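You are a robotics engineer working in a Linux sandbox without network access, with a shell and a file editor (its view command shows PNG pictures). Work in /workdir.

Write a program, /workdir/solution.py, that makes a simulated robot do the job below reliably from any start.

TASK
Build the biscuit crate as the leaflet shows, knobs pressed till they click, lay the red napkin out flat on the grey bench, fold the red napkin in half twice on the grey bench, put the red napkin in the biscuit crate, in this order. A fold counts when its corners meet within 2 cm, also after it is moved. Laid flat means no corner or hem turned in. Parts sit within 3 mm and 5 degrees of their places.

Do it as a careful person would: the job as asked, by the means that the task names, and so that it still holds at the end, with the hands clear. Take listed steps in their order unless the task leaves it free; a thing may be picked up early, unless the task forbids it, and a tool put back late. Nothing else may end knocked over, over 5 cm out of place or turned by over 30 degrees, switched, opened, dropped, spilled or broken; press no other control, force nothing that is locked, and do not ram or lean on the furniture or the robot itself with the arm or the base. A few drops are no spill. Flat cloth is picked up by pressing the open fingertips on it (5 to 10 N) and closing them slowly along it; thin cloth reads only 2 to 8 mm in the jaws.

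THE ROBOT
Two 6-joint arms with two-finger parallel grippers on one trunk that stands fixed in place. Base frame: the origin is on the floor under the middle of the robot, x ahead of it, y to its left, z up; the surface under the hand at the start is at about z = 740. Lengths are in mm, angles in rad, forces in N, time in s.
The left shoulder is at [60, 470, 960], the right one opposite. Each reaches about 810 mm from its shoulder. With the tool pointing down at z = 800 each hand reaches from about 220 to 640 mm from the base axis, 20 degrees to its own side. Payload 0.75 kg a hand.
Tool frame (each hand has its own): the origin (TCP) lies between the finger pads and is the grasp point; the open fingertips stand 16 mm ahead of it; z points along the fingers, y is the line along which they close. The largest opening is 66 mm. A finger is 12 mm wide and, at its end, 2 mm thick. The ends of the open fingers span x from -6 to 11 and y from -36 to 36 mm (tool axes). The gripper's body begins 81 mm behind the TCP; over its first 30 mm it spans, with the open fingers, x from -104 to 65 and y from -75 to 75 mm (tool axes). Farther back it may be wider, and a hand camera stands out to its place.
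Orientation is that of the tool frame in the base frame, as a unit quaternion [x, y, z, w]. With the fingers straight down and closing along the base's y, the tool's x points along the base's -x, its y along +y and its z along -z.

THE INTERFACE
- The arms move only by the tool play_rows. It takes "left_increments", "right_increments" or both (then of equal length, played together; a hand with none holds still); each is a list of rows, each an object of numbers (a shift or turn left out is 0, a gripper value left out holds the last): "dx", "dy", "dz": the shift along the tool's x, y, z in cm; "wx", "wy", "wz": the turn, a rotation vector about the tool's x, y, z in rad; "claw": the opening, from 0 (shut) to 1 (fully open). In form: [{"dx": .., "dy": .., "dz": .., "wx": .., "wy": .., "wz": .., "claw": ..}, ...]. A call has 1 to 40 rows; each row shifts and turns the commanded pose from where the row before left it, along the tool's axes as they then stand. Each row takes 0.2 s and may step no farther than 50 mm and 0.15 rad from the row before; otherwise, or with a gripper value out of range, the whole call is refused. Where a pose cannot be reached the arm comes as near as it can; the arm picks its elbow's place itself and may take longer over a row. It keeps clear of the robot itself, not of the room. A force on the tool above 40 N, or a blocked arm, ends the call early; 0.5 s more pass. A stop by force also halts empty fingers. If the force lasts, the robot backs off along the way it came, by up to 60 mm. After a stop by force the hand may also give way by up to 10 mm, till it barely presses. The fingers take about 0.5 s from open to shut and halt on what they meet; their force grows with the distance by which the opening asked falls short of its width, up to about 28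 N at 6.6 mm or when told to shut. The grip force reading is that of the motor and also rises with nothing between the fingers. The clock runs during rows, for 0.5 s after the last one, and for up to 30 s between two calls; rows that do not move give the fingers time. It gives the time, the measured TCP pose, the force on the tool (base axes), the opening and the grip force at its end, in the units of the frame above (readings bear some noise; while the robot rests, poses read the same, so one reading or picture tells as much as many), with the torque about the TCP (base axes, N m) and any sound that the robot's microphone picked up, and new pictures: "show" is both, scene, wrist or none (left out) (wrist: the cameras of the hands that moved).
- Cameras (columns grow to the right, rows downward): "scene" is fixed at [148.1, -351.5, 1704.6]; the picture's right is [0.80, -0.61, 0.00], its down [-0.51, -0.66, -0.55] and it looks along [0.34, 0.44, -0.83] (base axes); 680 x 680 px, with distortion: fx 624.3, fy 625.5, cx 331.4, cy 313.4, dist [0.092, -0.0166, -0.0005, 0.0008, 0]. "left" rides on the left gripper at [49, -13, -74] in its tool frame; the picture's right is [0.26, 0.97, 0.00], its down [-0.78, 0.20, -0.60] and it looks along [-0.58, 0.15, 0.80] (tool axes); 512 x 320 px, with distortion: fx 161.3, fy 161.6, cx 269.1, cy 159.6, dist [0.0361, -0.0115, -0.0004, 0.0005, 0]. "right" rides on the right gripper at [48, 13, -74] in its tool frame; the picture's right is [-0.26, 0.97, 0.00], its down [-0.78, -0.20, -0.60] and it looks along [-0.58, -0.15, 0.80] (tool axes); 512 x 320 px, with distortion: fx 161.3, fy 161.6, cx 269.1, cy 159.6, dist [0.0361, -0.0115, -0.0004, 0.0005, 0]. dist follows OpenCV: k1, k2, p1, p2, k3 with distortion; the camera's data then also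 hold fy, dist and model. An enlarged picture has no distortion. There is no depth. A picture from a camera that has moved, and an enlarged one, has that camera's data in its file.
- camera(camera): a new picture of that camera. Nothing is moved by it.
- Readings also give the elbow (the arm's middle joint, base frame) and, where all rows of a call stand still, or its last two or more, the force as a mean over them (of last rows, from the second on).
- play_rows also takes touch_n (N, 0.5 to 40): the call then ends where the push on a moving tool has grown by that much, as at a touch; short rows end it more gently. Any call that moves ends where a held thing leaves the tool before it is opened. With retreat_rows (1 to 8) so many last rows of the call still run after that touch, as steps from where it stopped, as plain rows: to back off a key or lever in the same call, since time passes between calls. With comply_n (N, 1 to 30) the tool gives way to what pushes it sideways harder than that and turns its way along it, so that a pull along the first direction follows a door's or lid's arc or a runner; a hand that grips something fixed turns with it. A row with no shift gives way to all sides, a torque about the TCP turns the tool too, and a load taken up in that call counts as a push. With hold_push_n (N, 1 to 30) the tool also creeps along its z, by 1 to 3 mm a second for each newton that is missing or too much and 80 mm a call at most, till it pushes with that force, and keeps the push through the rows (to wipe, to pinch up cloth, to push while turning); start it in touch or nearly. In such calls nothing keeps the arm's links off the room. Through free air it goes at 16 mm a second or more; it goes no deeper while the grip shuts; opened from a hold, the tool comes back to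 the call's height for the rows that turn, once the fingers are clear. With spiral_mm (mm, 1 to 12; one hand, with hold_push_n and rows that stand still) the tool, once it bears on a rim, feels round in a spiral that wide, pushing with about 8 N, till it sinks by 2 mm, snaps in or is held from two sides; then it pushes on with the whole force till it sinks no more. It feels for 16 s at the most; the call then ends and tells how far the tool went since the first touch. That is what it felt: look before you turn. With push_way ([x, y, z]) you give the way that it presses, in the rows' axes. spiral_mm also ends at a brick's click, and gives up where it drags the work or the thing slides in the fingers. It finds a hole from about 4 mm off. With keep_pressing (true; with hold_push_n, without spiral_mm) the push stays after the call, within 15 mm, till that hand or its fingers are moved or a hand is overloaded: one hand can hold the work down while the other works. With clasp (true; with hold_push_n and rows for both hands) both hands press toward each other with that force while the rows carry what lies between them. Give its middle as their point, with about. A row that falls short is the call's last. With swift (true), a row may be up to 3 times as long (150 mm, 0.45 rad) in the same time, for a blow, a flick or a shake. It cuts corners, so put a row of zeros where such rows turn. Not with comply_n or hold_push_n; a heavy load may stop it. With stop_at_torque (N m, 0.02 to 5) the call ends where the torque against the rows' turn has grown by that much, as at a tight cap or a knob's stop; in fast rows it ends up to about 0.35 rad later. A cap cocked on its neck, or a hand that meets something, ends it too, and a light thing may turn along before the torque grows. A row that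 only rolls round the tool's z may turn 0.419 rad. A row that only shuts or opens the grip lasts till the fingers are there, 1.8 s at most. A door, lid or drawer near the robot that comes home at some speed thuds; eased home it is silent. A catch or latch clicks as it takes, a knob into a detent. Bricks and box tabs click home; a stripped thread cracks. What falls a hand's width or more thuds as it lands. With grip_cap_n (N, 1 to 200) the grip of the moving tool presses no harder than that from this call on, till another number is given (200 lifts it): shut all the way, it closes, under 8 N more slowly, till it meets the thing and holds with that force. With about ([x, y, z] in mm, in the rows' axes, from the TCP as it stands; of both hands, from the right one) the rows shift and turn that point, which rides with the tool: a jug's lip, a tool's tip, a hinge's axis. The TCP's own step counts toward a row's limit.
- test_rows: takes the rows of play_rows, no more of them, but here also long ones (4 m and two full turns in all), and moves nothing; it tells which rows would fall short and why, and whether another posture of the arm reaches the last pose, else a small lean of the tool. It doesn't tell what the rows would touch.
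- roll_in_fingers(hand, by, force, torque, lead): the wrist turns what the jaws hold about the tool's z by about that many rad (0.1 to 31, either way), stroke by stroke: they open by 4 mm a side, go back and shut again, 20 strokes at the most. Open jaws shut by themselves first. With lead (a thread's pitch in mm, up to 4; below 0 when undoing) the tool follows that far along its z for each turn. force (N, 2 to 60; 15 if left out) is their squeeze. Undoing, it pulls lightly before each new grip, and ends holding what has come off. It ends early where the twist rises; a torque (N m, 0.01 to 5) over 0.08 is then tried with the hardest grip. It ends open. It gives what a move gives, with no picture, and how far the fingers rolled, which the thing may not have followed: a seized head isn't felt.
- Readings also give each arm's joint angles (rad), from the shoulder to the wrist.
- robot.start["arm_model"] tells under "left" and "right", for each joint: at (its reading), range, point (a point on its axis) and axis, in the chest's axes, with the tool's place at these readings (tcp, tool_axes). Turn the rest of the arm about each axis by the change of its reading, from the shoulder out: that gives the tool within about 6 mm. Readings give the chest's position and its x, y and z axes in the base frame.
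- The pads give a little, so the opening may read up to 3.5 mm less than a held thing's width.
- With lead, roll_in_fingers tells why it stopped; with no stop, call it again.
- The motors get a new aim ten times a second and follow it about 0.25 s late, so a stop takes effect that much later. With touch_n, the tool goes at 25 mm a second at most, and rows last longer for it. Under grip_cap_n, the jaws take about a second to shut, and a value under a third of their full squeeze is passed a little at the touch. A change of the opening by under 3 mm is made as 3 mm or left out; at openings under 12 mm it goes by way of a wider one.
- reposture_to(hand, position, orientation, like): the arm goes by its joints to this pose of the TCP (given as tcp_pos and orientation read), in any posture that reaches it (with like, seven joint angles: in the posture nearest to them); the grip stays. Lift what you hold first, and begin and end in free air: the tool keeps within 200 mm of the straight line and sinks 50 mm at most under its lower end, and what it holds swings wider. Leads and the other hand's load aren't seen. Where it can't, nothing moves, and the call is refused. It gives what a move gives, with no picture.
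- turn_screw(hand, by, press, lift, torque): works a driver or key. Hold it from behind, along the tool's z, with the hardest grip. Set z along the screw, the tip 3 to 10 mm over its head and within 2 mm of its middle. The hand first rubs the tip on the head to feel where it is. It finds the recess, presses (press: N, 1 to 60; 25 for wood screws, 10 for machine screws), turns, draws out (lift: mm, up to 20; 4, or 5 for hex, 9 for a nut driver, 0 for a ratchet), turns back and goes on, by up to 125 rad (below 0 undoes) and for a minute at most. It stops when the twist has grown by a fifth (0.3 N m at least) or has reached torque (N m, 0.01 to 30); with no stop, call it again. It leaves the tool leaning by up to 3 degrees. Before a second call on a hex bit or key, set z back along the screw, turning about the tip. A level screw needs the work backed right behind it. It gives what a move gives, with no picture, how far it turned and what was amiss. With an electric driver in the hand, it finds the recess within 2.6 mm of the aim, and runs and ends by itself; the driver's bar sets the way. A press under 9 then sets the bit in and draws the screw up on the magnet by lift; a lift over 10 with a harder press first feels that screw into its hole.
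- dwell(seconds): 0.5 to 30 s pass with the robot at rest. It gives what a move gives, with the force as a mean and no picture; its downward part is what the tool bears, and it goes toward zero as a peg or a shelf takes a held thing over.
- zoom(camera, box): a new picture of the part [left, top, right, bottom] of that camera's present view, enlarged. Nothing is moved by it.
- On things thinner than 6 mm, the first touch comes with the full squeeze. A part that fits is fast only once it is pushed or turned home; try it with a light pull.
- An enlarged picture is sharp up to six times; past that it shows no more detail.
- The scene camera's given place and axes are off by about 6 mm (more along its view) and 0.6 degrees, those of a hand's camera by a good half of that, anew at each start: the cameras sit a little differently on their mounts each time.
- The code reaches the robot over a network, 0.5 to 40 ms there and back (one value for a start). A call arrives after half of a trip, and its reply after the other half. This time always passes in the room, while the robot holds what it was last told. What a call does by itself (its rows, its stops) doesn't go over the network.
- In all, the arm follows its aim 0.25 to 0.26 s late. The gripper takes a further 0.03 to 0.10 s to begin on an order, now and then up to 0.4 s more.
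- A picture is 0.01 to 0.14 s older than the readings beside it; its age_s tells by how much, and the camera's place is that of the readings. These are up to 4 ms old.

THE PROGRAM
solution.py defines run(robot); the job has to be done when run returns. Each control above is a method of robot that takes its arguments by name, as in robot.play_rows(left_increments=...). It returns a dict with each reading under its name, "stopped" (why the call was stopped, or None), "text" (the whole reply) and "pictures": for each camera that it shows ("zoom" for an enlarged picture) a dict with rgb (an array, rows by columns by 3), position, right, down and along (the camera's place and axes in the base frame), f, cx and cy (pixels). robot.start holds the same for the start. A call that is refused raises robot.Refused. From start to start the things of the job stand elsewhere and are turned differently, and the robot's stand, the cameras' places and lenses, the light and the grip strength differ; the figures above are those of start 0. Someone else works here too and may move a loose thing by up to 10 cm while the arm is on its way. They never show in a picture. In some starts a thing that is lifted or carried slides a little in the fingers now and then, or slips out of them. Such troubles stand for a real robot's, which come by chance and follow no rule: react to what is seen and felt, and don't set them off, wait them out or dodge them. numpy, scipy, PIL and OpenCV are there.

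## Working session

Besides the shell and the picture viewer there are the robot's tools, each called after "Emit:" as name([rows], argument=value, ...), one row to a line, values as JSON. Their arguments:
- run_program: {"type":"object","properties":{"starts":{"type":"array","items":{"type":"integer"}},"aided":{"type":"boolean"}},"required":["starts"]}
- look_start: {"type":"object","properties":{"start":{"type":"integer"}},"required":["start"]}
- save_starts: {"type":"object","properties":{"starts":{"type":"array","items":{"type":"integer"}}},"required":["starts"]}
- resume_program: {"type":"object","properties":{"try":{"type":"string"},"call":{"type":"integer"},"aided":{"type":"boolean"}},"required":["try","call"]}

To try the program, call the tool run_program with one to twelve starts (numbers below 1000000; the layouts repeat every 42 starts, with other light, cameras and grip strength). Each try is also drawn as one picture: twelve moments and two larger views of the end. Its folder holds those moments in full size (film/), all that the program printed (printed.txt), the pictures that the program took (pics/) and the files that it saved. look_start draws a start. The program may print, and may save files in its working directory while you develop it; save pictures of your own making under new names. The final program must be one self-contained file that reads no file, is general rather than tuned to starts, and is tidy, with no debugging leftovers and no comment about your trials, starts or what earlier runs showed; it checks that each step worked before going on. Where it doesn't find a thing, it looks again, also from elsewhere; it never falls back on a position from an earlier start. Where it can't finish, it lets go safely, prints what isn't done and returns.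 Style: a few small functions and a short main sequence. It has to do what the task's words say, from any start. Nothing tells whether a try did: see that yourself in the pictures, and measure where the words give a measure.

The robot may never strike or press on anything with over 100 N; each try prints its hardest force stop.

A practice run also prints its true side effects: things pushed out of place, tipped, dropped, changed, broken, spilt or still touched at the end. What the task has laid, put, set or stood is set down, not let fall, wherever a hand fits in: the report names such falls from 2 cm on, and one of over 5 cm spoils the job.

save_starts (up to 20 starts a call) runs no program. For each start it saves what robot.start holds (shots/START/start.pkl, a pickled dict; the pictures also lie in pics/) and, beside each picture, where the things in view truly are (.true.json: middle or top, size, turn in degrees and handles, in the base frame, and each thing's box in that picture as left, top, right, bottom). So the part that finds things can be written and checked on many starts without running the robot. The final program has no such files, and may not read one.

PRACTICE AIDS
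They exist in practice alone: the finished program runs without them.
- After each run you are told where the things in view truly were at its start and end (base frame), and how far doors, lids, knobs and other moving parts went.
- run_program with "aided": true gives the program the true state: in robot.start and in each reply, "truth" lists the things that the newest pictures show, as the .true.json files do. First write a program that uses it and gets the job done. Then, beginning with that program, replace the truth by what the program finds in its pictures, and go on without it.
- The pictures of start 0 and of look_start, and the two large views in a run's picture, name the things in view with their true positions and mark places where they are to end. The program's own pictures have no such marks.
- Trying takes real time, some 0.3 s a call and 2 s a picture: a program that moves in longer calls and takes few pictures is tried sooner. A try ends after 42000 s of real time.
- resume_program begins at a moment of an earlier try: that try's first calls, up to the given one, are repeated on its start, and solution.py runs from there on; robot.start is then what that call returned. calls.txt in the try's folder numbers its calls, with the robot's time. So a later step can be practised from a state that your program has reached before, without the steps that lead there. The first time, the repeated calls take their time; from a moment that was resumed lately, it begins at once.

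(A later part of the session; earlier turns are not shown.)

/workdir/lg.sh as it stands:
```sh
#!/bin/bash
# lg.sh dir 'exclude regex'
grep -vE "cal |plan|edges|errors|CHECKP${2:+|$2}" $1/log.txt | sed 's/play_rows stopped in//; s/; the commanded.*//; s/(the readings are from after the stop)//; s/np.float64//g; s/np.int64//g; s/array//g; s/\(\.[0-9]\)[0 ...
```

```bash
cd /workdir && ls runs | grep '^168' && for s in 115 112 117; do echo "=== $s"; ./lg.sh runs/168_start$s 'zzzz' | head -70 | cut -c1-220; done
```

```text
168_start105
168_start107
168_start109
168_start111
168_start112
168_start115
168_start117
168_start118
168_start119
168_start122
168_start124
168_start125
=== 115
   5 #5 survey 0.06 0.54 [0.03, 0.99, 0.85, 0.99, 0.94, 0.61, 0.81, 0.0] [ 1.6  0.1  3.3  0.1 -0.   0. ]
  11 #13    STOP reposture_to stopped (left hand): the arm was blocked (upper arm on something outside)
  14 #20    STOP reposture_to stopped (left hand): the arm was blocked
  17 #27    STOP reposture_to stopped (left hand): the arm was blocked (upper arm on something outside)
  20 #34    STOP reposture_to stopped (left hand): the arm was blocked (upper arm on something outside)
  23 #41    STOP reposture_to stopped (left hand): the arm was blocked (upper arm on something outside)
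  33 #58    NAP aside [[441, -255, 740], [388, -229, 757], [434, -199, 771], [572, -304, 741]] 0.25 796.00
  33 #58 in lane 18400.50 26973.00
  33 #58 take best 0.28 right (([ 562.4, -297. ,  741. ]), 75.9)
  52 #67   straddle [ 0.1  1.3 -0.   2. ]
  55 #68    STOP  row 8 (right hand): the held thing left the tool
  61 #70   clamp [(7.5, 9.2)]
  61 #70   JAM right 7.50
  64 #72    STOP  row 1 (right hand): the held thing left the tool
  64 #72    jaws stopped 2.00 [2.1]
  66 #74    STOP  row 5 (right hand): the held thing left the tool
  68 #75   SCOOPED 30.00 [2.4] [1.8] [1.8]
  75 #77    NAP hung [[545, -235, 882], [694, -251, 742], [612, -260, 897], [614, -221, 1195]] 0.14 1195.00
  94 #88    NAP aside [[571, -366, 741], [689, -234, 744], [625, -325, 741], [626, -457, 758]] 0.24 794.00
  94 #88 in lane 0.00 26136.00
  96 #90    best fit [0.03, 0.02, 0.02, 0.02, 0.03, 0.02, 0.03, 0.03, 0.02]
  96 #90 crate 0 0.03 [-1.6 -1.3 -0.3]
  96 #93    best fit [0.04, 0.03, 0.03, 0.03, 0.03, 0.03, 0.04, 0.04, 0.02]
  96 #93 crate 1 0.04 [2.9 2.5 0.4]
  96 #97    best fit [0.02, 0.02, 0.02, 0.02, 0.02, 0.03, 0.02, 0.02, 0.02]
  96 #97 crate 2 0.02 [ 0.4  1.6 -0. ]
  96 #101    best fit [0.03, 0.03, 0.04, 0.03, 0.03, 0.03, 0.03, 0.03, 0.01]
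  96 #101 crate 3 0.03 [2.6 3.2 0.8]
  96 #102 BUILD FAILED the crate is not to be seen
 116 #113    NAP aside [[571, -366, 741], [689, -234, 744], [625, -325, 741], [626, -457, 758]] 0.24 794.00
 116 #113 in lane 0.00 26149.50
 118 #115    best fit [0.0, 0.01, 0.01, 0.0, 0.01, 0.01, 0.0, 0.02, 0.01]
 118 #115 crate 0 0.00 [ 0.2 -0.  -0.1]
 118 #118    best fit [0.03, 0.04, 0.03, 0.03, 0.03, 0.03, 0.04, 0.04, 0.03]
 118 #118 crate 1 0.03 [2.1 2.8 0.7]
 118 #122    best fit [0.02, 0.01, 0.02, 0.02, 0.02, 0.02, 0.02, 0.02, 0.02]
 118 #122 crate 2 0.02 [-0.8  1.2 -1.8]
 118 #126    best fit [0.03, 0.03, 0.03, 0.04, 0.03, 0.04, 0.04, 0.04, 0.02]
 118 #126 crate 3 0.03 [1.3 1.1 0.5]
 118 #127 RETRY make_room the crate is not to be seen
 137 #138    NAP aside [[571, -366, 741], [689, -234, 744], [625, -325, 741], [626, -457, 758]] 0.24 794.00
 137 #138 in lane 0.00 26208.00
 140 #140    best fit [0.0, 0.0, 0.01, 0.0, 0.0, 0.01, 0.0, 0.01, 0.02]
 140 #140 crate 0 0.00 [ 0.7 -0.6 -0.2]
 140 #143    best fit [0.03, 0.03, 0.02, 0.03, 0.02, 0.02, 0.03, 0.03, 0.01]
 140 #143 crate 1 0.03 [-1.2  0.2 -0.7]
 140 #147    best fit [0.04, 0.03, 0.04, 0.03, 0.02, 0.02, 0.03, 0.03, 0.03]
 140 #147 crate 2 0.04 [ 2.  -0.5  0.7]
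 140 #151    best fit [0.03, 0.04, 0.04, 0.03, 0.04, 0.03, 0.04, 0.04, 0.03]
 140 #151 crate 3 0.03 [3.9 3.9 1. ]
 140 #152 RETRY make_room the crate is not to be seen
 158 #163    NAP aside [[571, -366, 741], [689, -234, 744], [625, -325, 741], [626, -457, 758]] 0.24 794.00
 158 #163 in lane 0.00 26010.00
 160 #165    best fit [0.02, 0.03, 0.02, 0.02, 0.03, 0.01, 0.02, 0.03, 0.02]
 160 #165 crate 0 0.02 [-1.6  0.8  0.2]
 160 #168    best fit [0.03, 0.04, 0.02, 0.03, 0.03, 0.04, 0.04, 0.04, 0.02]
 160 #168 crate 1 0.03 [2.2 2.7 0.7]
 160 #172    best fit [0.02, 0.02, 0.02, 0.02, 0.02, 0.02, 0.02, 0.02, 0.02]
 160 #172 crate 2 0.02 [-1.4  3.3 -0.4]
 160 #176    best fit [0.03, 0.04, 0.04, 0.03, 0.03, 0.03, 0.04, 0.03, 0.03]
 160 #176 crate 3 0.03 [2.6 3.4 0.6]
 160 #177 RETRY make_room the crate is not to be seen
 160 #177 FAILED the crate is not to be seen
=== 112
   5 #5 survey 0.95 0.71 [0.84, 0.94, 0.96, 0.96, 0.92, 0.84, 0.82, 0.0] [ 4.8  1.7 -8.7  0.3  0.3 -0.2]
  54 #89    NAP aside [[441, -255, 740], [388, -229, 757], [434, -199, 771], [572, -304, 741]] 0.25 796.00
  54 #89 in lane 20736.00 27749.25
  54 #89 take best 0.08 right (([ 459.6, -141.9,  741. ]), -22.0)
  73 #98   straddle [0.3 1.6 0.1 2.6]
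  75 #99    STOP  row 8 (right hand): the held thing left the tool
  77 #101   clamp [(2.3, 25.4)]
  79 #102   SCOOPED 30.00 [2.3] [2.3] [25.2]
  87 #104    NAP hung [[643, -254, 826], [562, -181, 1011], [580, -237, 1166], [692, -210, 958]] 0.12 1206.00
 111 #117    NAP aside [[599, -283, 741], [536, -353, 764], [588, -422, 782], [676, -339, 744]] 0.24 792.00
 111 #117 in lane 0.00 26844.75
 113 #119    best fit [0.83]
 113 #119 crate 0 0.83 [ 1.   0.9 -0. ]
 113 #119 move [ -9.2   3.7 -10.7]
 116 #122    best fit [0.83]
 116 #122 crate 0 0.83 [-0.3 -0.8 -0. ]
 120 #124 post l p [277.4 163.4 786.2] err [-0.1 -2.5  1.2] [-0.2 -0.1  0.3] F [ 2.1 -3.6 11. ] w 21.60
 122 #126    best fit [0.79]
 122 #126 crate 0 0.79 [2.7 3.6 2.8]
 122 #126   dragged [-6.9 -3.6 -2.8] [  7.  -10.   -4.9]
 126 #130    best fit [0.84]
 126 #130 crate 0 0.84 [ 0.1  0.4 -0.3]
 126 #130 move [-7.  -4.  -2.5]
 126 #130 == part cream 1 0
 130 #134 take 0.74 [-0.8  1.4  0.  -0.  -0.  -0. ]
 134 #136 shut l p [477.9 337.  804.6] err [ 0.1 -0.1 -0.4] [ 0.1 -0.4  0.2] F [ 5.6 -0.2  8.7] w 5.30
 137 #138 lifted l p [477.9 337.8 927.6] err [ 0.1  0.7 -2.4] [ 0.1  0.3 -0.4] F [-0.1  0.1 -6.6] w 5.30
 145 #147   watch 0.74 0.84 part [-0.  -0.1 -1.4  0.1  0.2 -0. ] base [ 0.1 -0.1 -0. ] err [-1.7  0.5 -4.7] F [-2.6  1.4  1.9]
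 145 #147    misfit 93.60 [ 0.7 -7.1 87.2  0.7 -6.2 87.9]
 150 #153   watch 0.81 0.85 part [-0.1  0.3  0.3  0.1  0.   0.1] base [-0.2  0.3  0. ] err [ 0.7  1.3 -3.4] F [ 20.8 -14.   -2.6]
 150 #153    misfit 57.60 [ 1.8 -0.2 53.1  1.8 -0.8 55.8]
 161 #159   watch 0.79 0.84 part [ 0.   0.2 -0.2 -0.1 -0.2 -0. ] base [-0.   0.4  0.1] err [-0.3  0.7 -1.4] F [ 16.5 -12.   -2.3]
 161 #159    misfit in [ 0.1  0.6 41.8  0.1 -0.3 40.3]
 165 #160    TRUTH cream arched side [517.  74. 786.]
 166 #164   watch 0.53 0.80 part [-0.  -0.1  0.4  0.   0.1 -0. ] base [ 0.2  0.1 -0. ] err [-0.   0.2  4.1] F [-4.1  3.8  8.6]
 166 #164    misfit down [-0.  -0.1  0.7 -0.   0.   0.2]
 171 #167 == part red -1 0
 176 #171 take 0.44 [-0.3  1.5  0.  -0.   0.  -0. ]
 180 #173 shut l p [481.3 372.1 784.7] err [2.9 0.1 0.7] [ 0.1 -0.2 -0. ] F [-0.9 -1.1  6.1] w 4.80
 182 #174    TRUTH red star side [471. 370. 796.]
 183 #175 lifted l p [478.9 373.  926.9] err [ 0.5  0.9 -3.1] [0.2 0.4 0. ] F [-0.4  0.2 -6.9] w 4.80
 191 #184   watch 0.46 0.88 part [ 0.1 -0.3 -1.4 -0.3  0.  -0.1] base [-0.8  0.1  0. ] err [ 0.3 -0.1  0.6] F [ 1.  -1.4  4.2]
 191 #184    misfit 93.60 [ 0.2 -7.4 92.4  0.2 -8.1 93.1]
 197 #190   watch 0.60 0.86 part [-0.   0.5 -0.   0.1 -0.1  0. ] base [-0.1  0.2  0. ] err [-0.7  1.2  0.3] F [-4.8  7.4  1.1]
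 197 #190    misfit 57.60 [-1.5 -1.  58.2 -1.5 -0.4 57.5]
 207 #196   watch 0.69 0.86 part [-0.1 -0.2 -0.1 -0.3  0.1 -0.1] base [0.1 0.  0.1] err [-0.  -0.4  0.5] F [  7.1 -10.5  -3.3]
 207 #196    misfit in [ 0.5 -0.2 42.2  0.5 -0.1 43.6]
 211 #197    TRUTH red star side [288.  74. 775.]
 212 #201   watch 0.41 0.78 part [-0.   0.1  0.1  0.   0.1  0. ] base [ 0.  -0.1 -0. ] err [ 0.8 -1.5  4.4] F [-0.5  1.8 15.7]
 212 #201    misfit down [1.4 0.4 0.  1.4 1.2 0.9]
 216 #204 == part green 0 1
 220 #208 take 0.46 [-0.3  1.3 -0.  -0.  -0.   0. ]
 224 #210 shut l p [480.5 302.5 784. ] err [ 2.   0.5 -0. ] [-0.2 -0.1 -0.2] F [ 5.7 -3.  11. ] w 4.80
 226 #211    TRUTH green fir side [472. 301. 795.]
 227 #212 lifted l p [478.8 301.3 927.7] err [ 0.2 -0.7 -2.3] [0.3 0.4 0.2] F [-0.5  0.3 -7.3] w 4.80
 235 #221   watch 0.80 0.76 part [ 0.8 -0.3 -1.6 -0.1 -0.2 -0.1] base [ 0.2 -0.5 -0. ] err [-0.3 -1.2  0.1] F [ 0.1 -0.7  3.2]
 235 #221    misfit 93.60 [ 0.2  7.7 91.9  0.2  8.  92.3]
 240 #227   watch 0.70 0.77 part [ 0.4 -0.1  0.  -0.1 -0.1 -0.1] base [ 0.1 -0.1 -0. ] err [ 0.2  0.6 -0.1] F [-7.7  8.   0.2]
 240 #227    misfit 57.60 [ 0.2  0.5 57.7  0.2  0.7 57.4]
 251 #233   watch 0.63 0.74 part [ 0.3 -0.2  0.  -0.1  0.1 -0.1] base [ 0.2  0.  -0. ] err [-0.1  0.3  0.3] F [ 9.4 -9.  -5.1]
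 251 #233    misfit in [ 0.2 -0.6 42.6  0.2  0.5 43.3]
 254 #234    TRUTH green fir side [404. 189. 775.]
 256 #238   watch 0.70 0.73 part [ 0.4  0.   0.1  0.1  0.4 -0. ] base [ 0.4 -0.2  0. ] err [ 0.8 -0.7  4.2] F [ 1.  0. 12.]
 256 #238    misfit down [ 1.  -0.9  0.5  1.  -0.4 -0.1]
 260 #241 == part green 0 -1
 263 #245 take 0.68 [-1.1  1.6  0.  -0.   0.  -0.1]
 267 #247 shut l p [476.8 408.5 781.6] err [-0.5  1.5 -1.2] [ 0.2 -0.2  0. ] F [-5.7  1.7  3.5] w 4.80
 269 #248    TRUTH green fir side [476. 405. 798.]
 270 #249 lifted l p [479.1 408.  928.9] err [ 1.8  1.  -1.1] [ 0.2  0.2 -0.2] F [-0.3  0.3 -6.7] w 4.80
 278 #258   watch 0.75 0.66 part [-0.9 -0.2 -1.3 -0.2  0.1 -0.2] base [-0.2  0.2 -0. ] err [-1.3  0.6 -3.9] F [-1.8  4.1  1.6]
=== 117
   7 #6 survey 0.77 0.58 [0.89, 0.94, 0.44, 0.83, 0.94, 0.54, 0.74, 0.0] [ -1.    7.  -15.7  -0.   -0.7   0.3]
  67 #99    NAP aside [[395, -292, 741], [340, -270, 766], [474, -127, 741], [546, -357, 741]] 0.33 793.00
  67 #99 in lane 29650.50 34715.25
  67 #99 take best 0.25 right (([ 523.9, -341.5,  741. ]), 71.9)
  86 #108   straddle [-2.2  1.   0.2  2.2]
  89 #109    STOP  row 8 (right hand): the held thing left the tool
  91 #111   clamp [(2.4, 1.4)]
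  93 #112   SCOOPED 30.00 [2.4] [1.9] [0.7]
 101 #114    NAP hung [[584, -175, 905], [627, -175, 751], [623, -245, 880], [640, -236, 1209]] 0.14 1209.00
 119 #123    NAP aside [[544, -311, 760], [603, -188, 741], [665, -317, 741], [652, -410, 741]] 0.25 823.00
 119 #123 in lane 0.00 26842.50
 121 #125    best fit [0.62]
 121 #125 crate 0 0.62 [-0.2  0.   0. ]
 121 #125 move [-44.6  16.9  -2.5]
 124 #128    best fit [0.7]
 124 #128 crate 0 0.70 [ 0.  -0.4 -0. ]
 128 #130 post l p [328.  170.  785.2] err [-0.6 -0.7  0.2] [ 0.  -0.2 -0.5] F [0.3 1.6 5.2] w 21.60
 130 #131    TRUTH crate base [410.  74. 779.]
 130 #132    best fit [0.67]
 130 #132 crate 0 0.67 [7.3 6.  3.7]
 130 #132   dragged [-11.7  -6.2  -3.7] [ 7.7 -7.  -5.3]
 132 #134    best fit [0.77]
 132 #134 crate 0 0.77 [9.9 8.  2.6]
 132 #134   dragged [-6.7 -5.6 -2.6] [ 6.9 -6.4 -6.9]
 136 #138    best fit [0.63]
 136 #138 crate 0 0.63 [-0.1 -0.2 -0.2]
 136 #138 move [-6.5 -5.4 -2.4]
 136 #138 == part cream 1 0
 140 #142 take 0.41 [-0.4  1.6  0.  -0.   0.  -0.6]
 144 #144 shut l p [476.7 331.6 805.3] err [0.2 4.1 0.3] [ 0.3 -0.1 -0.1] F [0.6 0.8 7.9] w 5.40
 147 #146 lifted l p [475.8 329.6 930.5] err [-0.6  2.1  0.5] [ 0.2 -0.   0.1] F [-0.2 -0.1 -6.5] w 5.40
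 154 #155   watch 0.72 0.81 part [-0.4  1.1 -2.6 -0.2  0.4  0.2] base [ 0.6  0.2 -0.1] err [-0.6  1.  -4.4] F [ 0.8 -1.4  2.5]
 154 #155    misfit 93.60 [ 2.1 -7.2 86.5  2.1 -7.1 86.7]
 160 #161   watch 0.66 0.82 part [-0.1  0.6 -0.3  0.1  0.2  0. ] base [-0.3  0.1  0. ] err [ 0.4  0.5 -0.7] F [ 15.4 -10.7  -2. ]
 160 #161    misfit 57.60 [ 1.3 -0.7 55.9  1.3 -0.3 57.3]
 170 #167   watch 0.43 0.80 part [ 0.2 -0.3  0.  -0.5 -0.2 -0.1] base [-0.4  0.8  0.2] err [-0.3  2.2 -0.3] F [ 6.6 -4.8 -4.4]
 170 #167    misfit in [ 0.9  0.1 42.8  0.9 -0.3 41.8]
 174 #168    TRUTH cream arched side [520.  72. 786.]
 175 #172    best fit [0.24, 0.09, 0.05, 0.06, 0.03, 0.29, 0.14, 0.06, 0.07, 0.03, 0.1, 0.04, 0.07, 0.04, 0.03]
 175 #172   watch 0.29 0.67 part [-0.   0.9  0.8  0.5  0.  -0.1] base [-0.1  0.   0. ] err [0.7 0.6 3.6] F [ 1.4 -0.6  9.8]
 175 #172    misfit down [ 5.7  0.1 -5.1  5.7 -0.5 -4.9]
 181 #175 == part red -1 0
 186 #179 take 0.56 [-0.   1.6  0.  -0.   0.  -0.1]
 190 #181 shut l p [480.9 369.  784.5] err [-0.2  0.6  0.5] [ 0.1 -0.  -0. ] F [ 3.4 -1.2  7.3] w 4.90
 193 #183 lifted l p [480.7 369.3 929.5] err [-0.4  0.9 -0.5] [ 0.2 -0.1  0.2] F [ 0.2  0.2 -7.2] w 4.90
 201 #192    best fit [0.13, 0.07, 0.07, 0.02, 0.04, 0.65]
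 201 #192   watch 0.68 0.79 part [ 0.   0.  -0.1 -0.  -0.1  0. ] base [-0.2  0.   0. ] err [ 0.4  0.2 -1.4] F [ 1.4 -1.3  3.8]
 201 #192    misfit 93.60 [-2.7 -8.2 69.9 -2.7 -7.7 68.3]
 208 #198   watch 0.81 0.84 part [-0.  -0.3  0.1 -0.  -0.   0.1] base [-0.3  0.2  0. ] err [-1.2 -0.2  1. ] F [-3.6  4.6  1.3]
 208 #198    misfit 57.60 [ 0.4 -1.2 59.   0.4 -1.1 58.5]
 219 #204   watch 0.84 0.81 part [-0.  -0.5  0.4 -0.1  0.1 -0. ] base [-0.1 -0.3  0.1] err [ 0.2 -0.7  1.1] F [  7.  -10.5  -2.9]
 219 #204    misfit in [ 1.   0.2 43.2  1.   0.6 44.9]
 223 #205    TRUTH red star side [290.  74. 775.]
 224 #209   watch 0.72 0.76 part [-0.   0.4  0.   0.3  0.4  0. ] base [ 0.1 -0.1 -0. ] err [ 0.2 -1.4  4.1] F [ 1.3 -2.1 15.2]
 224 #209    misfit down [1.1 0.5 0.3 1.1 0.5 0.1]
 228 #212 == part green 0 1
 232 #216 take 0.36 [-0.   1.5  0.  -0.   0.  -0.1]
 236 #218 shut l p [477.4 298.8 783.4] err [-1.2  0.4 -0.6] [ 0.2  0.1 -0. ] F [-3.6  1.1  5.1] w 4.90
 237 #219    TRUTH green fir side [481. 292. 798.]
 239 #220 lifted l p [479.2 299.2 929.5] err [ 0.6  0.8 -0.5] [ 0.  -0.1  0.2] F [ 0.8 -0.2 -6.5] w 4.90
 246 #229   watch 0.65 0.78 part [ 0.   0.1 -2.4  0.1 -0.2  0.1] base [-0.1 -0.  -0. ] err [-0.7 -0.4 -0.9] F [-0.8 -1.2  2.8]
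 246 #229    misfit 93.60 [-0.6  8.5 90.2 -0.6  8.7 90.5]
 252 #235   watch 0.74 0.76 part [ 0.3  0.1 -0.1  0.   0.1  0.1] base [-0.1  0.   0. ] err [0.2 0.4 0.2] F [-7.2  5.4  0. ]
 252 #235    misfit 57.60 [ 0.5  0.4 58.3  0.5  0.6 57.2]
 262 #241   watch 0.58 0.71 part [ 0.1 -0.  -0.2  0.1 -0.2  0. ] base [-0.   0.1 -0. ] err [0.1 0.1 0.6] F [ 6.9 -4.9 -4.9]
 262 #241    misfit in [ 0.3 -0.4 42.3  0.3  0.3 43.8]
 266 #242    TRUTH green fir side [407. 188. 775.]
 267 #246   watch 0.69 0.77 part [0.3 0.1 0.3 0.3 0.  0. ] base [0.4 0.2 0. ] err [ 0.6 -0.2  3.9] F [ 1.  -0.9 14.8]
 267 #246    misfit down [ 0.7 -0.1  0.2  0.7 -0.8  0.3]
 271 #249 == part green 0 -1
```

```bash
cd /workdir && cat lib/i_find.py lib/k_knobs.py lib/p_main.py
```

```text
# ---------------------------------------------------------------- finding the parts

KIT = ((GREEN, -90, 8), (CREAM, -55, 8), (RED, -20, 8), (GREEN, 15, 8), (RAIL, 53, 20), (RAIL, 96, 20))   # as they stand on their board


def survey(cell):
    """Finds the base and the board of parts, and with them the scene camera's true place."""
    clear_view(cell, (450, 90))
    picture = cell.scene.shoot()
    base = Guess(frame([450, 100, BENCH]), BASE)
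    parts = [Guess(frame([475, 400 + y, BENCH + z]), shape) for shape, y, z in KIT]
    rack = Guess(parts[1].T @ frame(17.5 * Y), RACK)
    scores = search(picture, picture.eye, [base], 250, range(-45, 45, 3)), search(picture, picture.eye, parts + [rack], 220, range(-30, 31, 3))
    cell.things = [base, *parts, rack]
    views = cell.views([base.corners, np.vstack([p.corners for p in parts])], trust=25)
    for reaches in (NEAR, CLOSE):
        base.expect(base.T, (8, 8, 0), (0, 0, 3))
        for part in parts:
            part.expect(part.T, (8, 8, 0), (0.2, 0, 2))
        cell.fit(views, [base, *parts], reaches)
    rack.T = parts[1].T @ frame(17.5 * Y)
    cell.scene_eye = views[0][1].T
    draw('survey', views, cell.things[:-1], cell.things)
    log('survey', *scores, [round(t.share, 2) for t in cell.things], deg(gap(views[0][1].prior, views[0][1].T)))
    cell.base, cell.rack = base, rack
    cell.note_wall()
    park(cell.right)
    return parts


# ---------------------------------------------------------------- knobs

STATIONS = (([-100, 30, 0], 175, 68), ([-100, -150, 0], 130, 70), ([20, -20, 0], 150, 75), ([-70, -310, 0], 125, 68))    # from the board
PEG_OUT = PEG_TOP - POST_TOP - 8         # how far a peg stands out of its rail


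def hand_points(opening):
    """Points all over the hand, in tool axes."""
    points = [block(*[np.linspace(a, b, (b - a) // 9 + 2) for a, b in box]) for box in HAND_BOXES]
    for z in np.r_[17:-10:-3, -10:-70:-8]:
        back, front, thick = (np.interp(z, [-45, -25, 0, 17], v) for v in ([-28, -20, -9, -1.5], [30, 24, 15, 9], [27, 22, 10, 2]))
        ys = opening / 2 + np.linspace(0, thick, 4)
        points.append(block(np.linspace(back, front, 6), np.r_[ys, -ys], [z]))
    return np.vstack(points)


def relief(things):
    """A function that tells how far points stay above the bench and the things on it."""
    heights = np.full((1800, 1200), BENCH, np.float32)
    for points in sorted((apply(t.T, v) for t in things for v in t.shape.vertices), key=lambda p: p[:, 2].max()):
        cv2.fillConvexPoly(heights, cv2.convexHull((points[:, :2] + [0, 900]).round().astype(np.int32)), points[:, 2].max())
    heights = cv2.dilate(heights, np.ones((3, 3)))
    return lambda p: (p[:, 2] - heights[(p[:, 1] + 900).astype(int), p[:, 0].astype(int).clip(0)]).min()


def knob_at(head, tilt, toward):
    """The pose of a knob with its head at a point, tipped by tilt toward a heading."""
    return frame(head, turn(Z, toward) @ turn(Y, tilt)) @ frame(-BULB)


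def tilt_of(T):
    return np.degrees(np.arccos(np.clip(T[2, 2], -1, 1)))


def match_knob(views, place, cell=0.7, half=48):
    """Rough poses of a knob near a place, the likeliest first: its outline is tried in all attitudes on the red in each picture."""
    span, patches = (np.arange(-half, half) + 0.5) * cell, []
    for picture, eye in views:
        sight = unit(place - eye.T[:3, 3])
        axes = np.array([unit(np.cross(sight, X)), unit(np.cross(sight, np.cross(sight, X)))])
        at = picture.project(place + span[None, :, None] * axes[0] + span[:, None, None] * axes[1], eye.T) - 0.5
        sign = 2 * picture.likeness("red") - 1 + 0.5 * picture.likeness("robot")
        patches.append((axes, cv2.remap(sign, at.astype(np.float32), None, cv2.INTER_LINEAR)))
    trials, rows = [], np.vstack([axes for axes, _ in patches] + [0.15 * Z])
    for tilt, toward in [(0, 0)] + list(itertools.product((82, 102, 125, 163), range(0, 360, 12))):
        T, score, offsets = knob_at(np.zeros(3), tilt, toward), 0, []
        for axes, sign in patches:
            outline = np.zeros((60, 60), np.float32)
            for vertices in KNOB.vertices:
                cv2.fillConvexPoly(outline, cv2.convexHull(((apply(T, vertices) @ axes.T / cell + 29.5) * 8).astype(np.int32)), 1, shift=3)
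            _, top, _, corner = cv2.minMaxLoc(cv2.matchTemplate(sign, outline, cv2.TM_CCORR))
            score, offsets = score + top, offsets + list((np.array(corner) + 30 - half) * cell)
        trials.append((score, shifted(T, place + np.linalg.lstsq(rows, offsets + [0], rcond=None)[0])))
    poses = []
    for _, T in sorted(trials, key=lambda trial: -trial[0]):
        if all(T[:3, 2] @ other[:3, 2] < 0.85 for other in poses):
            poses.append(T)
    return poses[:4]


def red_spots(cell, picture, eye):
    """The places of the small red patches on the bench that belong to nothing known."""
    known = [thing for thing in cell.built if thing.shape.colour in ("red", "cream")]
    taken = paint(known, lambda p: picture.project(p, eye), eye, tuple(picture.size)) >= 0
    mask = (picture.likeness("red") > 0.5) & ~ndimage.binary_dilation(taken, iterations=4)
    _, _, stats, middles = cv2.connectedComponentsWithStats(mask.astype(np.uint8))
    low, high = (picture.on_level(middles[1:], eye, BENCH + up) for up in (14, 30))
    places = np.where(np.all(np.abs(apply(inv(cell.rack.T), high)[:, :2]) < [121, 68], axis=1, keepdims=True), high, low)
    areas = stats[1:, 4] * (apply(inv(eye), places)[:, 2] / picture.f) ** 2
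    return [(area, p) for p, area in zip(places, areas) if 90 < area < 1500 and 225 < p[0] < 640 and -70 < p[1] < cell.left.wall + 20]


def spot_knobs(cell, station):
    """Places where loose knobs may lie, the likeliest first, as the left hand and the scene camera see them."""
    arm = cell.left
    offset, bearing, elevation = STATIONS[station % len(STATIONS)]
    target = apply(cell.rack.T, offset)
    arm.swing(aimed(arm, target, 320, bearing, elevation))
    arm.grip(OPENING, 1)
    spots = [spot for picture, eye in cell.views([target + block([-200, 300], [-400, 300], [0])], [arm]) for spot in red_spots(cell, picture, eye.T)]
    places = []
    for _, place in sorted(spots, key=lambda spot: abs(np.log(spot[0] / 480))):
        if all(np.linalg.norm(place - other) > 20 for other in places):
            places.append(place)
    log('spots', np.array(places)[:, :2].ravel() if places else None)
    return places


def measure_knob(cell, place):
    """The knob at a place, seen from two sides; None if there is none."""
    arm, views, bearings = cell.left, [], []
    for turned, elevation in ((55, 62), (-55, 62), (0, 60), (110, 66), (-110, 66), (0, 85), (85, 50), (145, 55), (180, 70)):
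        bearing = heading(arm.shoulder - place) + turned
        T = aimed(arm, place, 230, bearing, elevation, -0.4 * turned)
        if len(views) < 2 and arm.posture(T) is not None:
            arm.swing(T)
            arm.grip(OPENING, 1)
            views += cell.views([place + block([-26, 26], [-26, 26], [0])], [arm], scene=False)
    if not views:
        return None
    knobs = []
    for T in match_knob(views, place):
        knobs.append(Guess(T, KNOB, 3, (10, 10, 0)))
        cell.fit([(picture, Guess(eye.T, None, 1, 0.15)) for picture, eye in views], knobs[-1:], CLOSE)
    knob = max(knobs, key=lambda k: k.share)
    draw('knob', views, [knob], cell.things)
    log('knob', place, [round(k.share, 2) for k in knobs], apply(knob.T, 14 * Z), 'tilt', np.degrees(np.arccos(knob.T[2, 2])), heading(knob.T[:, 2]))
    return knob if knob.share > 0.35 else None


def knob_hold(lean, flip, depth, spin=0):
    return frame(BULB, turn(Z, spin) @ turn(Y, lean) @ pointing_down(flip)) @ frame([-3, 0, -depth])


def knob_holds(arm, T, things, rise=0.0):
    """For each way to hold a knob, the easiest tool pose at which the hand has it at T: its cost, the pose, and the posture above it."""
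    T = knob_at(apply(T, BULB), tilt_of(T), heading(T[:, 2]))
    hand, room_over, best = hand_points(30), relief(things), {}
    for *way, spin in itertools.product(range(0, 180, 6), (0, 180), (10.5, 13), range(0, 360, 10)):
        pose = T @ knob_hold(*way, spin)
        slant = 180 - tilt_of(pose)
        if slant < 68 and abs(pose[2, 1]) < 0.52 and (room := room_over(apply(pose, hand)) + rise) > -2.5:
            cost = (slant / 35) ** 2 + 6 * pose[2, 1] ** 2 + np.exp(1 - 0.5 * room) * 0.5 + 0.4 * (way[2] > 11)
            least = best.get(tuple(way), (np.inf,))[0]
            if cost < least and cost + (way_up := column(arm, pose, CARRY))[0] < least:
                best[tuple(way)] = cost + way_up[0], pose, way_up[1]
    return best


def plan_knob(cell, takes, seats):
    """The easiest move of a knob to any of the seats: cost, tool pose to take it, tool pose on it, and its pose at the end."""
    plans = [(np.inf, None, None, None)]
    for ends in (knob_holds(cell.left, seat, cell.things + [Guess(cell.rack.T, BOARD)]) for seat in seats):
        plans += [(cost + ends[way][0] + 0.3 * np.abs(q - ends[way][2]).max() + cell.chance.uniform(0, 0.4),
                   pose, knob_hold(*way), ends[way][1] @ inv(knob_hold(*way))) for way, (cost, pose, q) in takes.items() if way in ends]
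    return min(plans, key=lambda plan: plan[0])


def knob_takes(cell, knob, places):
    """The ways to take a knob from where it lies. The bench is taken to be as high as the knob's underside."""
    things = cell.things + [Guess(cell.rack.T, BOARD)]
    rise = np.clip(-relief(things)(knob.corners[np.argsort(knob.corners[:, 2])[:1]]), -2, 4)
    others = [Guess(knob_at(p, 0, 0), KNOB) for p in places if np.linalg.norm((p - apply(knob.T, 14 * Z))[:2]) > 20]
    log('rise', rise)
    return knob_holds(cell.left, knob.T, things + others, rise)


def take_knob(cell, knob, pose):
    """Picks a knob up with the tool at this pose. False if it was not there, or did not stay in the fingers."""
    arm = cell.left
    swing_over(arm, pose, CARRY)
    arm.move(shifted(pose, 32 * Z), width=31, step=15, rest=1)
    arm.settle()
    views = cell.views([knob.corners], [arm], scene=False)
    head = apply(knob.expect(knob.T, 3, (6, 6, 0)).T, BULB)
    cell.fit(views, [knob], (5,) + CLOSE)
    draw('pick', views, [knob], cell.things)
    log('pick', knob.share, apply(knob.T, BULB) - head, deg(gap(knob.prior, knob.T))[3:], 'tool', pose[:3, 2], pose[:3, 0])
    pose = shifted(pose, apply(knob.T, BULB) - head)
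    if knob.share > 0.3 and arm.move(shifted(pose, 20 * Z), pose, step=5, rest=2):
        rep(arm, 'at')
        arm.grip(0, 6)
        rep(arm, 'shut')
        arm.rise(arm.goal[2, 3] + 20, 6)
    arm.rise(CARRY)
    return 15 < arm.width < 26


def watch_peg(cell, seat):
    """Turns the right hand's camera on the crate from where it leaves the left hand room over a peg."""
    x, y = (seat - cell.base.T)[:2, 3]
    watch_from(cell, -70 if max(x, y) < 0 else -110, 36 if y > 0 else 25)


def watch_knob(cell, knob, seat):
    """Fits the knob to what both hands see of it over its peg. False if it, or the crate, is not to be seen there."""
    rail = min((t for t in cell.built if t.shape is RAIL), key=lambda t: np.linalg.norm(t.T[:3, 3] - seat[:3, 3]))
    anchors = [Guess(cell.base.T, BASE), Guess(rail.T, RAIL, (0.3, 0.3, 0.2), 0.1)]
    views = cell.views([np.vstack([knob.corners, seat[:3, 3] + block([-14, 14], [-14, 14], [-12])])], cell.arms, scene=False, trust=2)
    for _ in range(3):
        fit(views, [knob.expect(knob.T, 2.5, (7, 7, 0))] + anchors, [t for t in cell.built if t is not rail], (5,) + CLOSE)
        if knob.share > 0.6:
            break
    draw('peg', views, [knob] + anchors, [t for t in cell.built if t is not rail])
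    arm = cell.left #D
    log('  peg', knob.share, [round(a.share, 2) for a in anchors], 'moved', deg(gap(knob.prior, knob.T)), 'off', knob.T[:3, 3] - seat[:3, 3], 'axis', np.degrees(knob.T[:2, 2]), 'err', gap(arm.goal, arm.pose)[:3], 'F', arm.force)
    return knob.share > 0.2 and max(anchor.share for anchor in anchors) > 0.25


def set_on_peg(cell, knob, hold, seat):
    """Lowers the knob in the left hand on to its peg and lets go. False if it does not go on."""
    arm, place = cell.left, inv(cell.base.T) @ seat

    def look():
        knob.T = arm.pose @ inv(hold)
        return watch_knob(cell, knob, seat) and arm.width > 12

    over = lambda up: shifted(seat @ hold, up * Z)
    is_on = lambda: knob.T[2, 3] - seat[2, 3] < PEG_OUT - 4 and np.linalg.norm((knob.T - seat)[:2, 3]) < 2.5
    swing_over(arm, over(0), CARRY)
    for _ in range(5):
        for up, step in ((PEG_OUT + 14, 8), (PEG_OUT + 5, 3)):
            arm.move(over(arm.goal[2, 3] - over(0)[2, 3] - 3), over(up), step=step, rest=1)
            arm.settle()
            if not look():
                return False
            hold = inv(knob.T) @ arm.pose
        ran = arm.move(over(PEG_OUT + 3), over(1), step=1.5, rest=2)
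        look()
        if not is_on():
            if not ran:
                return False
            arm.play([shifted(arm.goal, min(3, a / 180) * level(a)) for a in range(0, 1080, 45)] + [arm.goal] * 2, lead=False)
            look()
        if is_on():
            arm.relax(1)
            arm.grip(31)
            arm.rise(CARRY, 15)
            return True
        arm.rise(over(PEG_OUT + 35)[2, 3], 6)
        find_crate(cell)
        seat = cell.base.T @ place
    return False


def press_ways(cell, knob):
    """The ways to set the tips of the nearly shut fingers on top of a knob: cost, arm and tool pose."""
    hand, room_over = hand_points(4), relief([thing for thing in cell.things if thing is not knob])
    for lean, flip, spin in itertools.product(range(0, 41, 4), (0, 180), range(0, 360, 15)):
        R = turn(Z, spin) @ turn(Y, lean) @ pointing_down(flip)
        pose = frame(apply(knob.T, 28 * Z), R) @ frame([np.clip(25 * R[2, 0], -4.5, 4.5) - 3.75, 0, -TIP - 1])
        if room_over(apply(pose, hand)) > 8:
            for arm in cell.arms:
                yield (lean / 10) ** 2 + column(arm, pose, CARRY)[0] + 1.5 * (arm is cell.right), arm, pose


def press_knob(cell, knob):
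    """Presses a knob that sits on its peg, harder and harder. True if it clicked."""
    cost, arm, pose = min(press_ways(cell, knob), key=lambda way: way[0] + cell.chance.uniform(0, 0.2))
    log('press plan', cost, arm.side, pose[:3, 2], pose[:3, 1])
    clicks = arm.clicks
    if arm is cell.right:
        park(cell.left)
    else:
        watch_peg(cell, knob.T)
    swing_over(arm, pose, CARRY)
    arm.move(shifted(pose, 25 * Z), width=40, step=12, rest=1)
    arm.settle()
    seen = Guess(knob.T, KNOB, (3, 3, 0.5), 0)
    views = cell.views([knob.corners], [arm], scene=False)
    fit(views, [seen], [t for t in cell.things if t is not knob], (5,) + CLOSE)
    draw('press', views, [seen], [t for t in cell.things if t is not knob])
    log('  press look', seen.share, gap(knob.T, seen.T)[:3])
    if seen.share > 0.1:
        pose = shifted(pose, gap(knob.T, seen.T)[:3])
        arm.move(shifted(pose, 12 * Z), width=4, step=5, rest=3)
        arm.settle()
        arm.move(shifted(pose, -2 * Z), step=3, rest=1)
        for force in (6, 10, 14, 18, 21, 24):
            ran = arm.lean_on(-force * Z)
            log('  lean', force, 'off', gap(pose, arm.pose)[:3], 'F', arm.force, 'w', arm.width)
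            if not ran or arm.clicks > clicks or arm.pose[2, 3] < pose[2, 3] - 9:
                break
        arm.lean_on(0 * Z)
    arm.rise(CARRY, 12)
    if arm is cell.right:
        watch_from(cell, -110)
    if arm.clicks == clicks:
        find_crate(cell)
    return arm.clicks > clicks


def lay_knob(cell, pose):
    """Sets the knob in the left hand down, with the tool at about this pose."""
    arm = cell.left
    swing_over(arm, pose, CARRY)
    arm.move(shifted(pose, 25 * Z), step=15)
    arm.move(shifted(pose, -3 * Z), step=4, rest=2)
    arm.play([arm.goal] * 6, np.linspace(22, 34, 6))
    arm.rise(CARRY, 15)


def shift_knob(cell, knob, takes, places):
    """Lays a knob that cannot be taken for a peg on the empty board, where it can: on its side if possible, else as it lies now."""
    spots = [apply(cell.rack.T, [-85, y, 22]) for y in (17.5, -25, 55)]
    spot = next((spot for spot in spots if all(np.linalg.norm((spot - place)[:2]) > 38 for place in places)), spots[0])
    for tilt in (82, tilt_of(knob.T)):
        cost, pose, hold, seat = plan_knob(cell, takes, [knob_at(spot + 7 * (tilt < 45) * Z, tilt, toward) for toward in (90, 180, 270)])
        log('plan rest', tilt, cost)
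        if cost < 8.5:
            break
    if cost < np.inf and take_knob(cell, knob, pose):
        lay_knob(cell, seat @ hold)


def fit_knob(cell, knob, places, pegs):
    """Brings a knob on to one of the pegs, or to a better place for that. True if it is on."""
    takes = knob_takes(cell, knob, places)
    cost, pose, hold, seat = plan_knob(cell, takes, [cell.base.T @ peg for peg in pegs])
    log('plan', cost)
    if cost > 8.5:
        if (knob.T - cell.base.T)[1, 3] < PITCH + 50:
            move_crate(cell, cell.left, shifted(CRATE_AT, -70 * Y), 9)
            takes = knob_takes(cell, knob, places)
        return shift_knob(cell, knob, takes, places)
    watch_peg(cell, seat)
    if not take_knob(cell, knob, pose):
        return False
    log('seat', seat[:3, 3], 'tool', (seat @ hold)[:3, 2], (seat @ hold)[:3, 0])
    with contextlib.suppress(Failed):
        if set_on_peg(cell, knob, hold, seat):
            cell.built[knob] = min(pegs, key=lambda peg: np.linalg.norm(apply(cell.base.T, peg[:3, 3]) - seat[:3, 3]))
            cell.things.append(knob)
            cell.place_crate(cell.base.T)
            return True
    cell.left.rise(CARRY)
    if cell.left.width > 12:
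        lay_knob(cell, pose)


def fit_knobs(cell):
    """Sets a knob on each peg and presses it home."""
    pegs, tried = [frame([x, y, POST_TOP + 8]) for x in (-PITCH, PITCH) for y in (-PITCH, PITCH)], []
    watch_from(cell, -110)
    for _ in range(20):
        if cell.unpressed and not any(press_knob(cell, cell.unpressed) for _ in range(4)):
            log('NO CLICK')
            print("Not done: a knob is on its peg but was not heard to click.")
        cell.unpressed = None
        pegs = [peg for peg in pegs if not any(np.allclose(peg, place) for place in cell.built.values())]
        if not pegs:
            return
        log('== knob', len(pegs))
        keep_in_reach(cell)
        places, clicks = spot_knobs(cell, len(tried)), cell.left.clicks
        place = min(places, key=lambda p: sum(np.linalg.norm(p - other) < 20 for other in tried), default=None)
        knob = None if place is None else measure_knob(cell, place)
        find_crate(cell)
        if knob is None or not fit_knob(cell, knob, places, pegs):
            tried.append(np.zeros(3) if place is None else place)
        elif cell.left.clicks == clicks:
            cell.unpressed = knob
    raise Failed("not all knobs are on")


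# ---------------------------------------------------------------- the job

def free_hands(cell):
    """Sets down whatever the hands hold, and takes them clear."""
    room_over = relief(cell.things)
    for arm in cell.arms:
        for elsewhere in (False, True):
            with contextlib.suppress(Failed, cell.robot.Refused):
                if 1 < arm.width < 27 and arm.squeeze > 0.25:
                    if elsewhere:
                        arm.swing(frame([400, 330 * side_of(arm), CARRY + 25], pointing_down()))
                    spare = room_over(apply(arm.goal, hand_points(arm.width))) - 26
                    glide({arm: [at_height(arm, stance_of(arm)[2] - BENCH - max(spare, 0))]}, 10)
                break
        with contextlib.suppress(Failed, cell.robot.Refused):
            any(arm.play([arm.goal] * 3, max(arm.width, 36), grip_cap_n=200) for _ in range(2))
            back_off([arm], 170)
    for arm in cell.arms:
        with contextlib.suppress(Failed, cell.robot.Refused):
            park(arm)


def persist(cell, step, tries, undo=None):
    """Does a step. After a failure it frees the hands, undoes what is in the way, and begins the step anew."""
    for attempt in range(tries):
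        try:
            if attempt and undo:
                undo(cell)
            return step(cell)
        except (Failed, cell.robot.Refused) as reason:
            log('RETRY', step.__name__, reason)
            if attempt == tries - 1 or not cell.has_time():
                raise
            free_hands(cell)


def build_crate(cell):
    parts = survey(cell)
    for arm in cell.arms:
        calibrate(cell, arm)
        park(arm)
    persist(cell, put_aside, 3)
    move_crate(cell, cell.left, CRATE_AT, 9)
    if len(cell.right.sightings) < 4:    # the base stood too far from that arm
        watch_from(cell, 100)
        find_crate(cell)
        park(cell.left)
        calibrate(cell, cell.right)
    build_walls(cell, parts)
    checkpoint(cell, 'walls')
    persist(cell, fit_knobs, 3)


def make_room(cell):
    """Moves the crate from between the hands to the right."""
    put_aside(cell)
    if cell.base.T[1, 3] > CRATE_AT[1, 3]:
        keep_in_reach(cell)
    move_crate(cell, cell.right, CRATE_ASIDE, 13)


def stow_napkin(cell):
    fold_once(cell)
    checkpoint(cell, 'once')
    fold_again(cell)
    press_fold(cell)
    checkpoint(cell, 'twice')
    put_in(cell)
    tidy_in_crate(cell)


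def run(robot):
    robot = Spy(robot) #D
    cell = Cell(robot)
    try:
        build_crate(cell)
        checkpoint(cell, 'built')
        persist(cell, make_room, 3)
        checkpoint(cell, 'room')
        persist(cell, stow_napkin, 60, start_over)
        log('DONE')
    except (Failed, robot.Refused) as reason:
        print(f"Not done: {reason}.")
        log('FAILED', reason)
    free_hands(cell)
```

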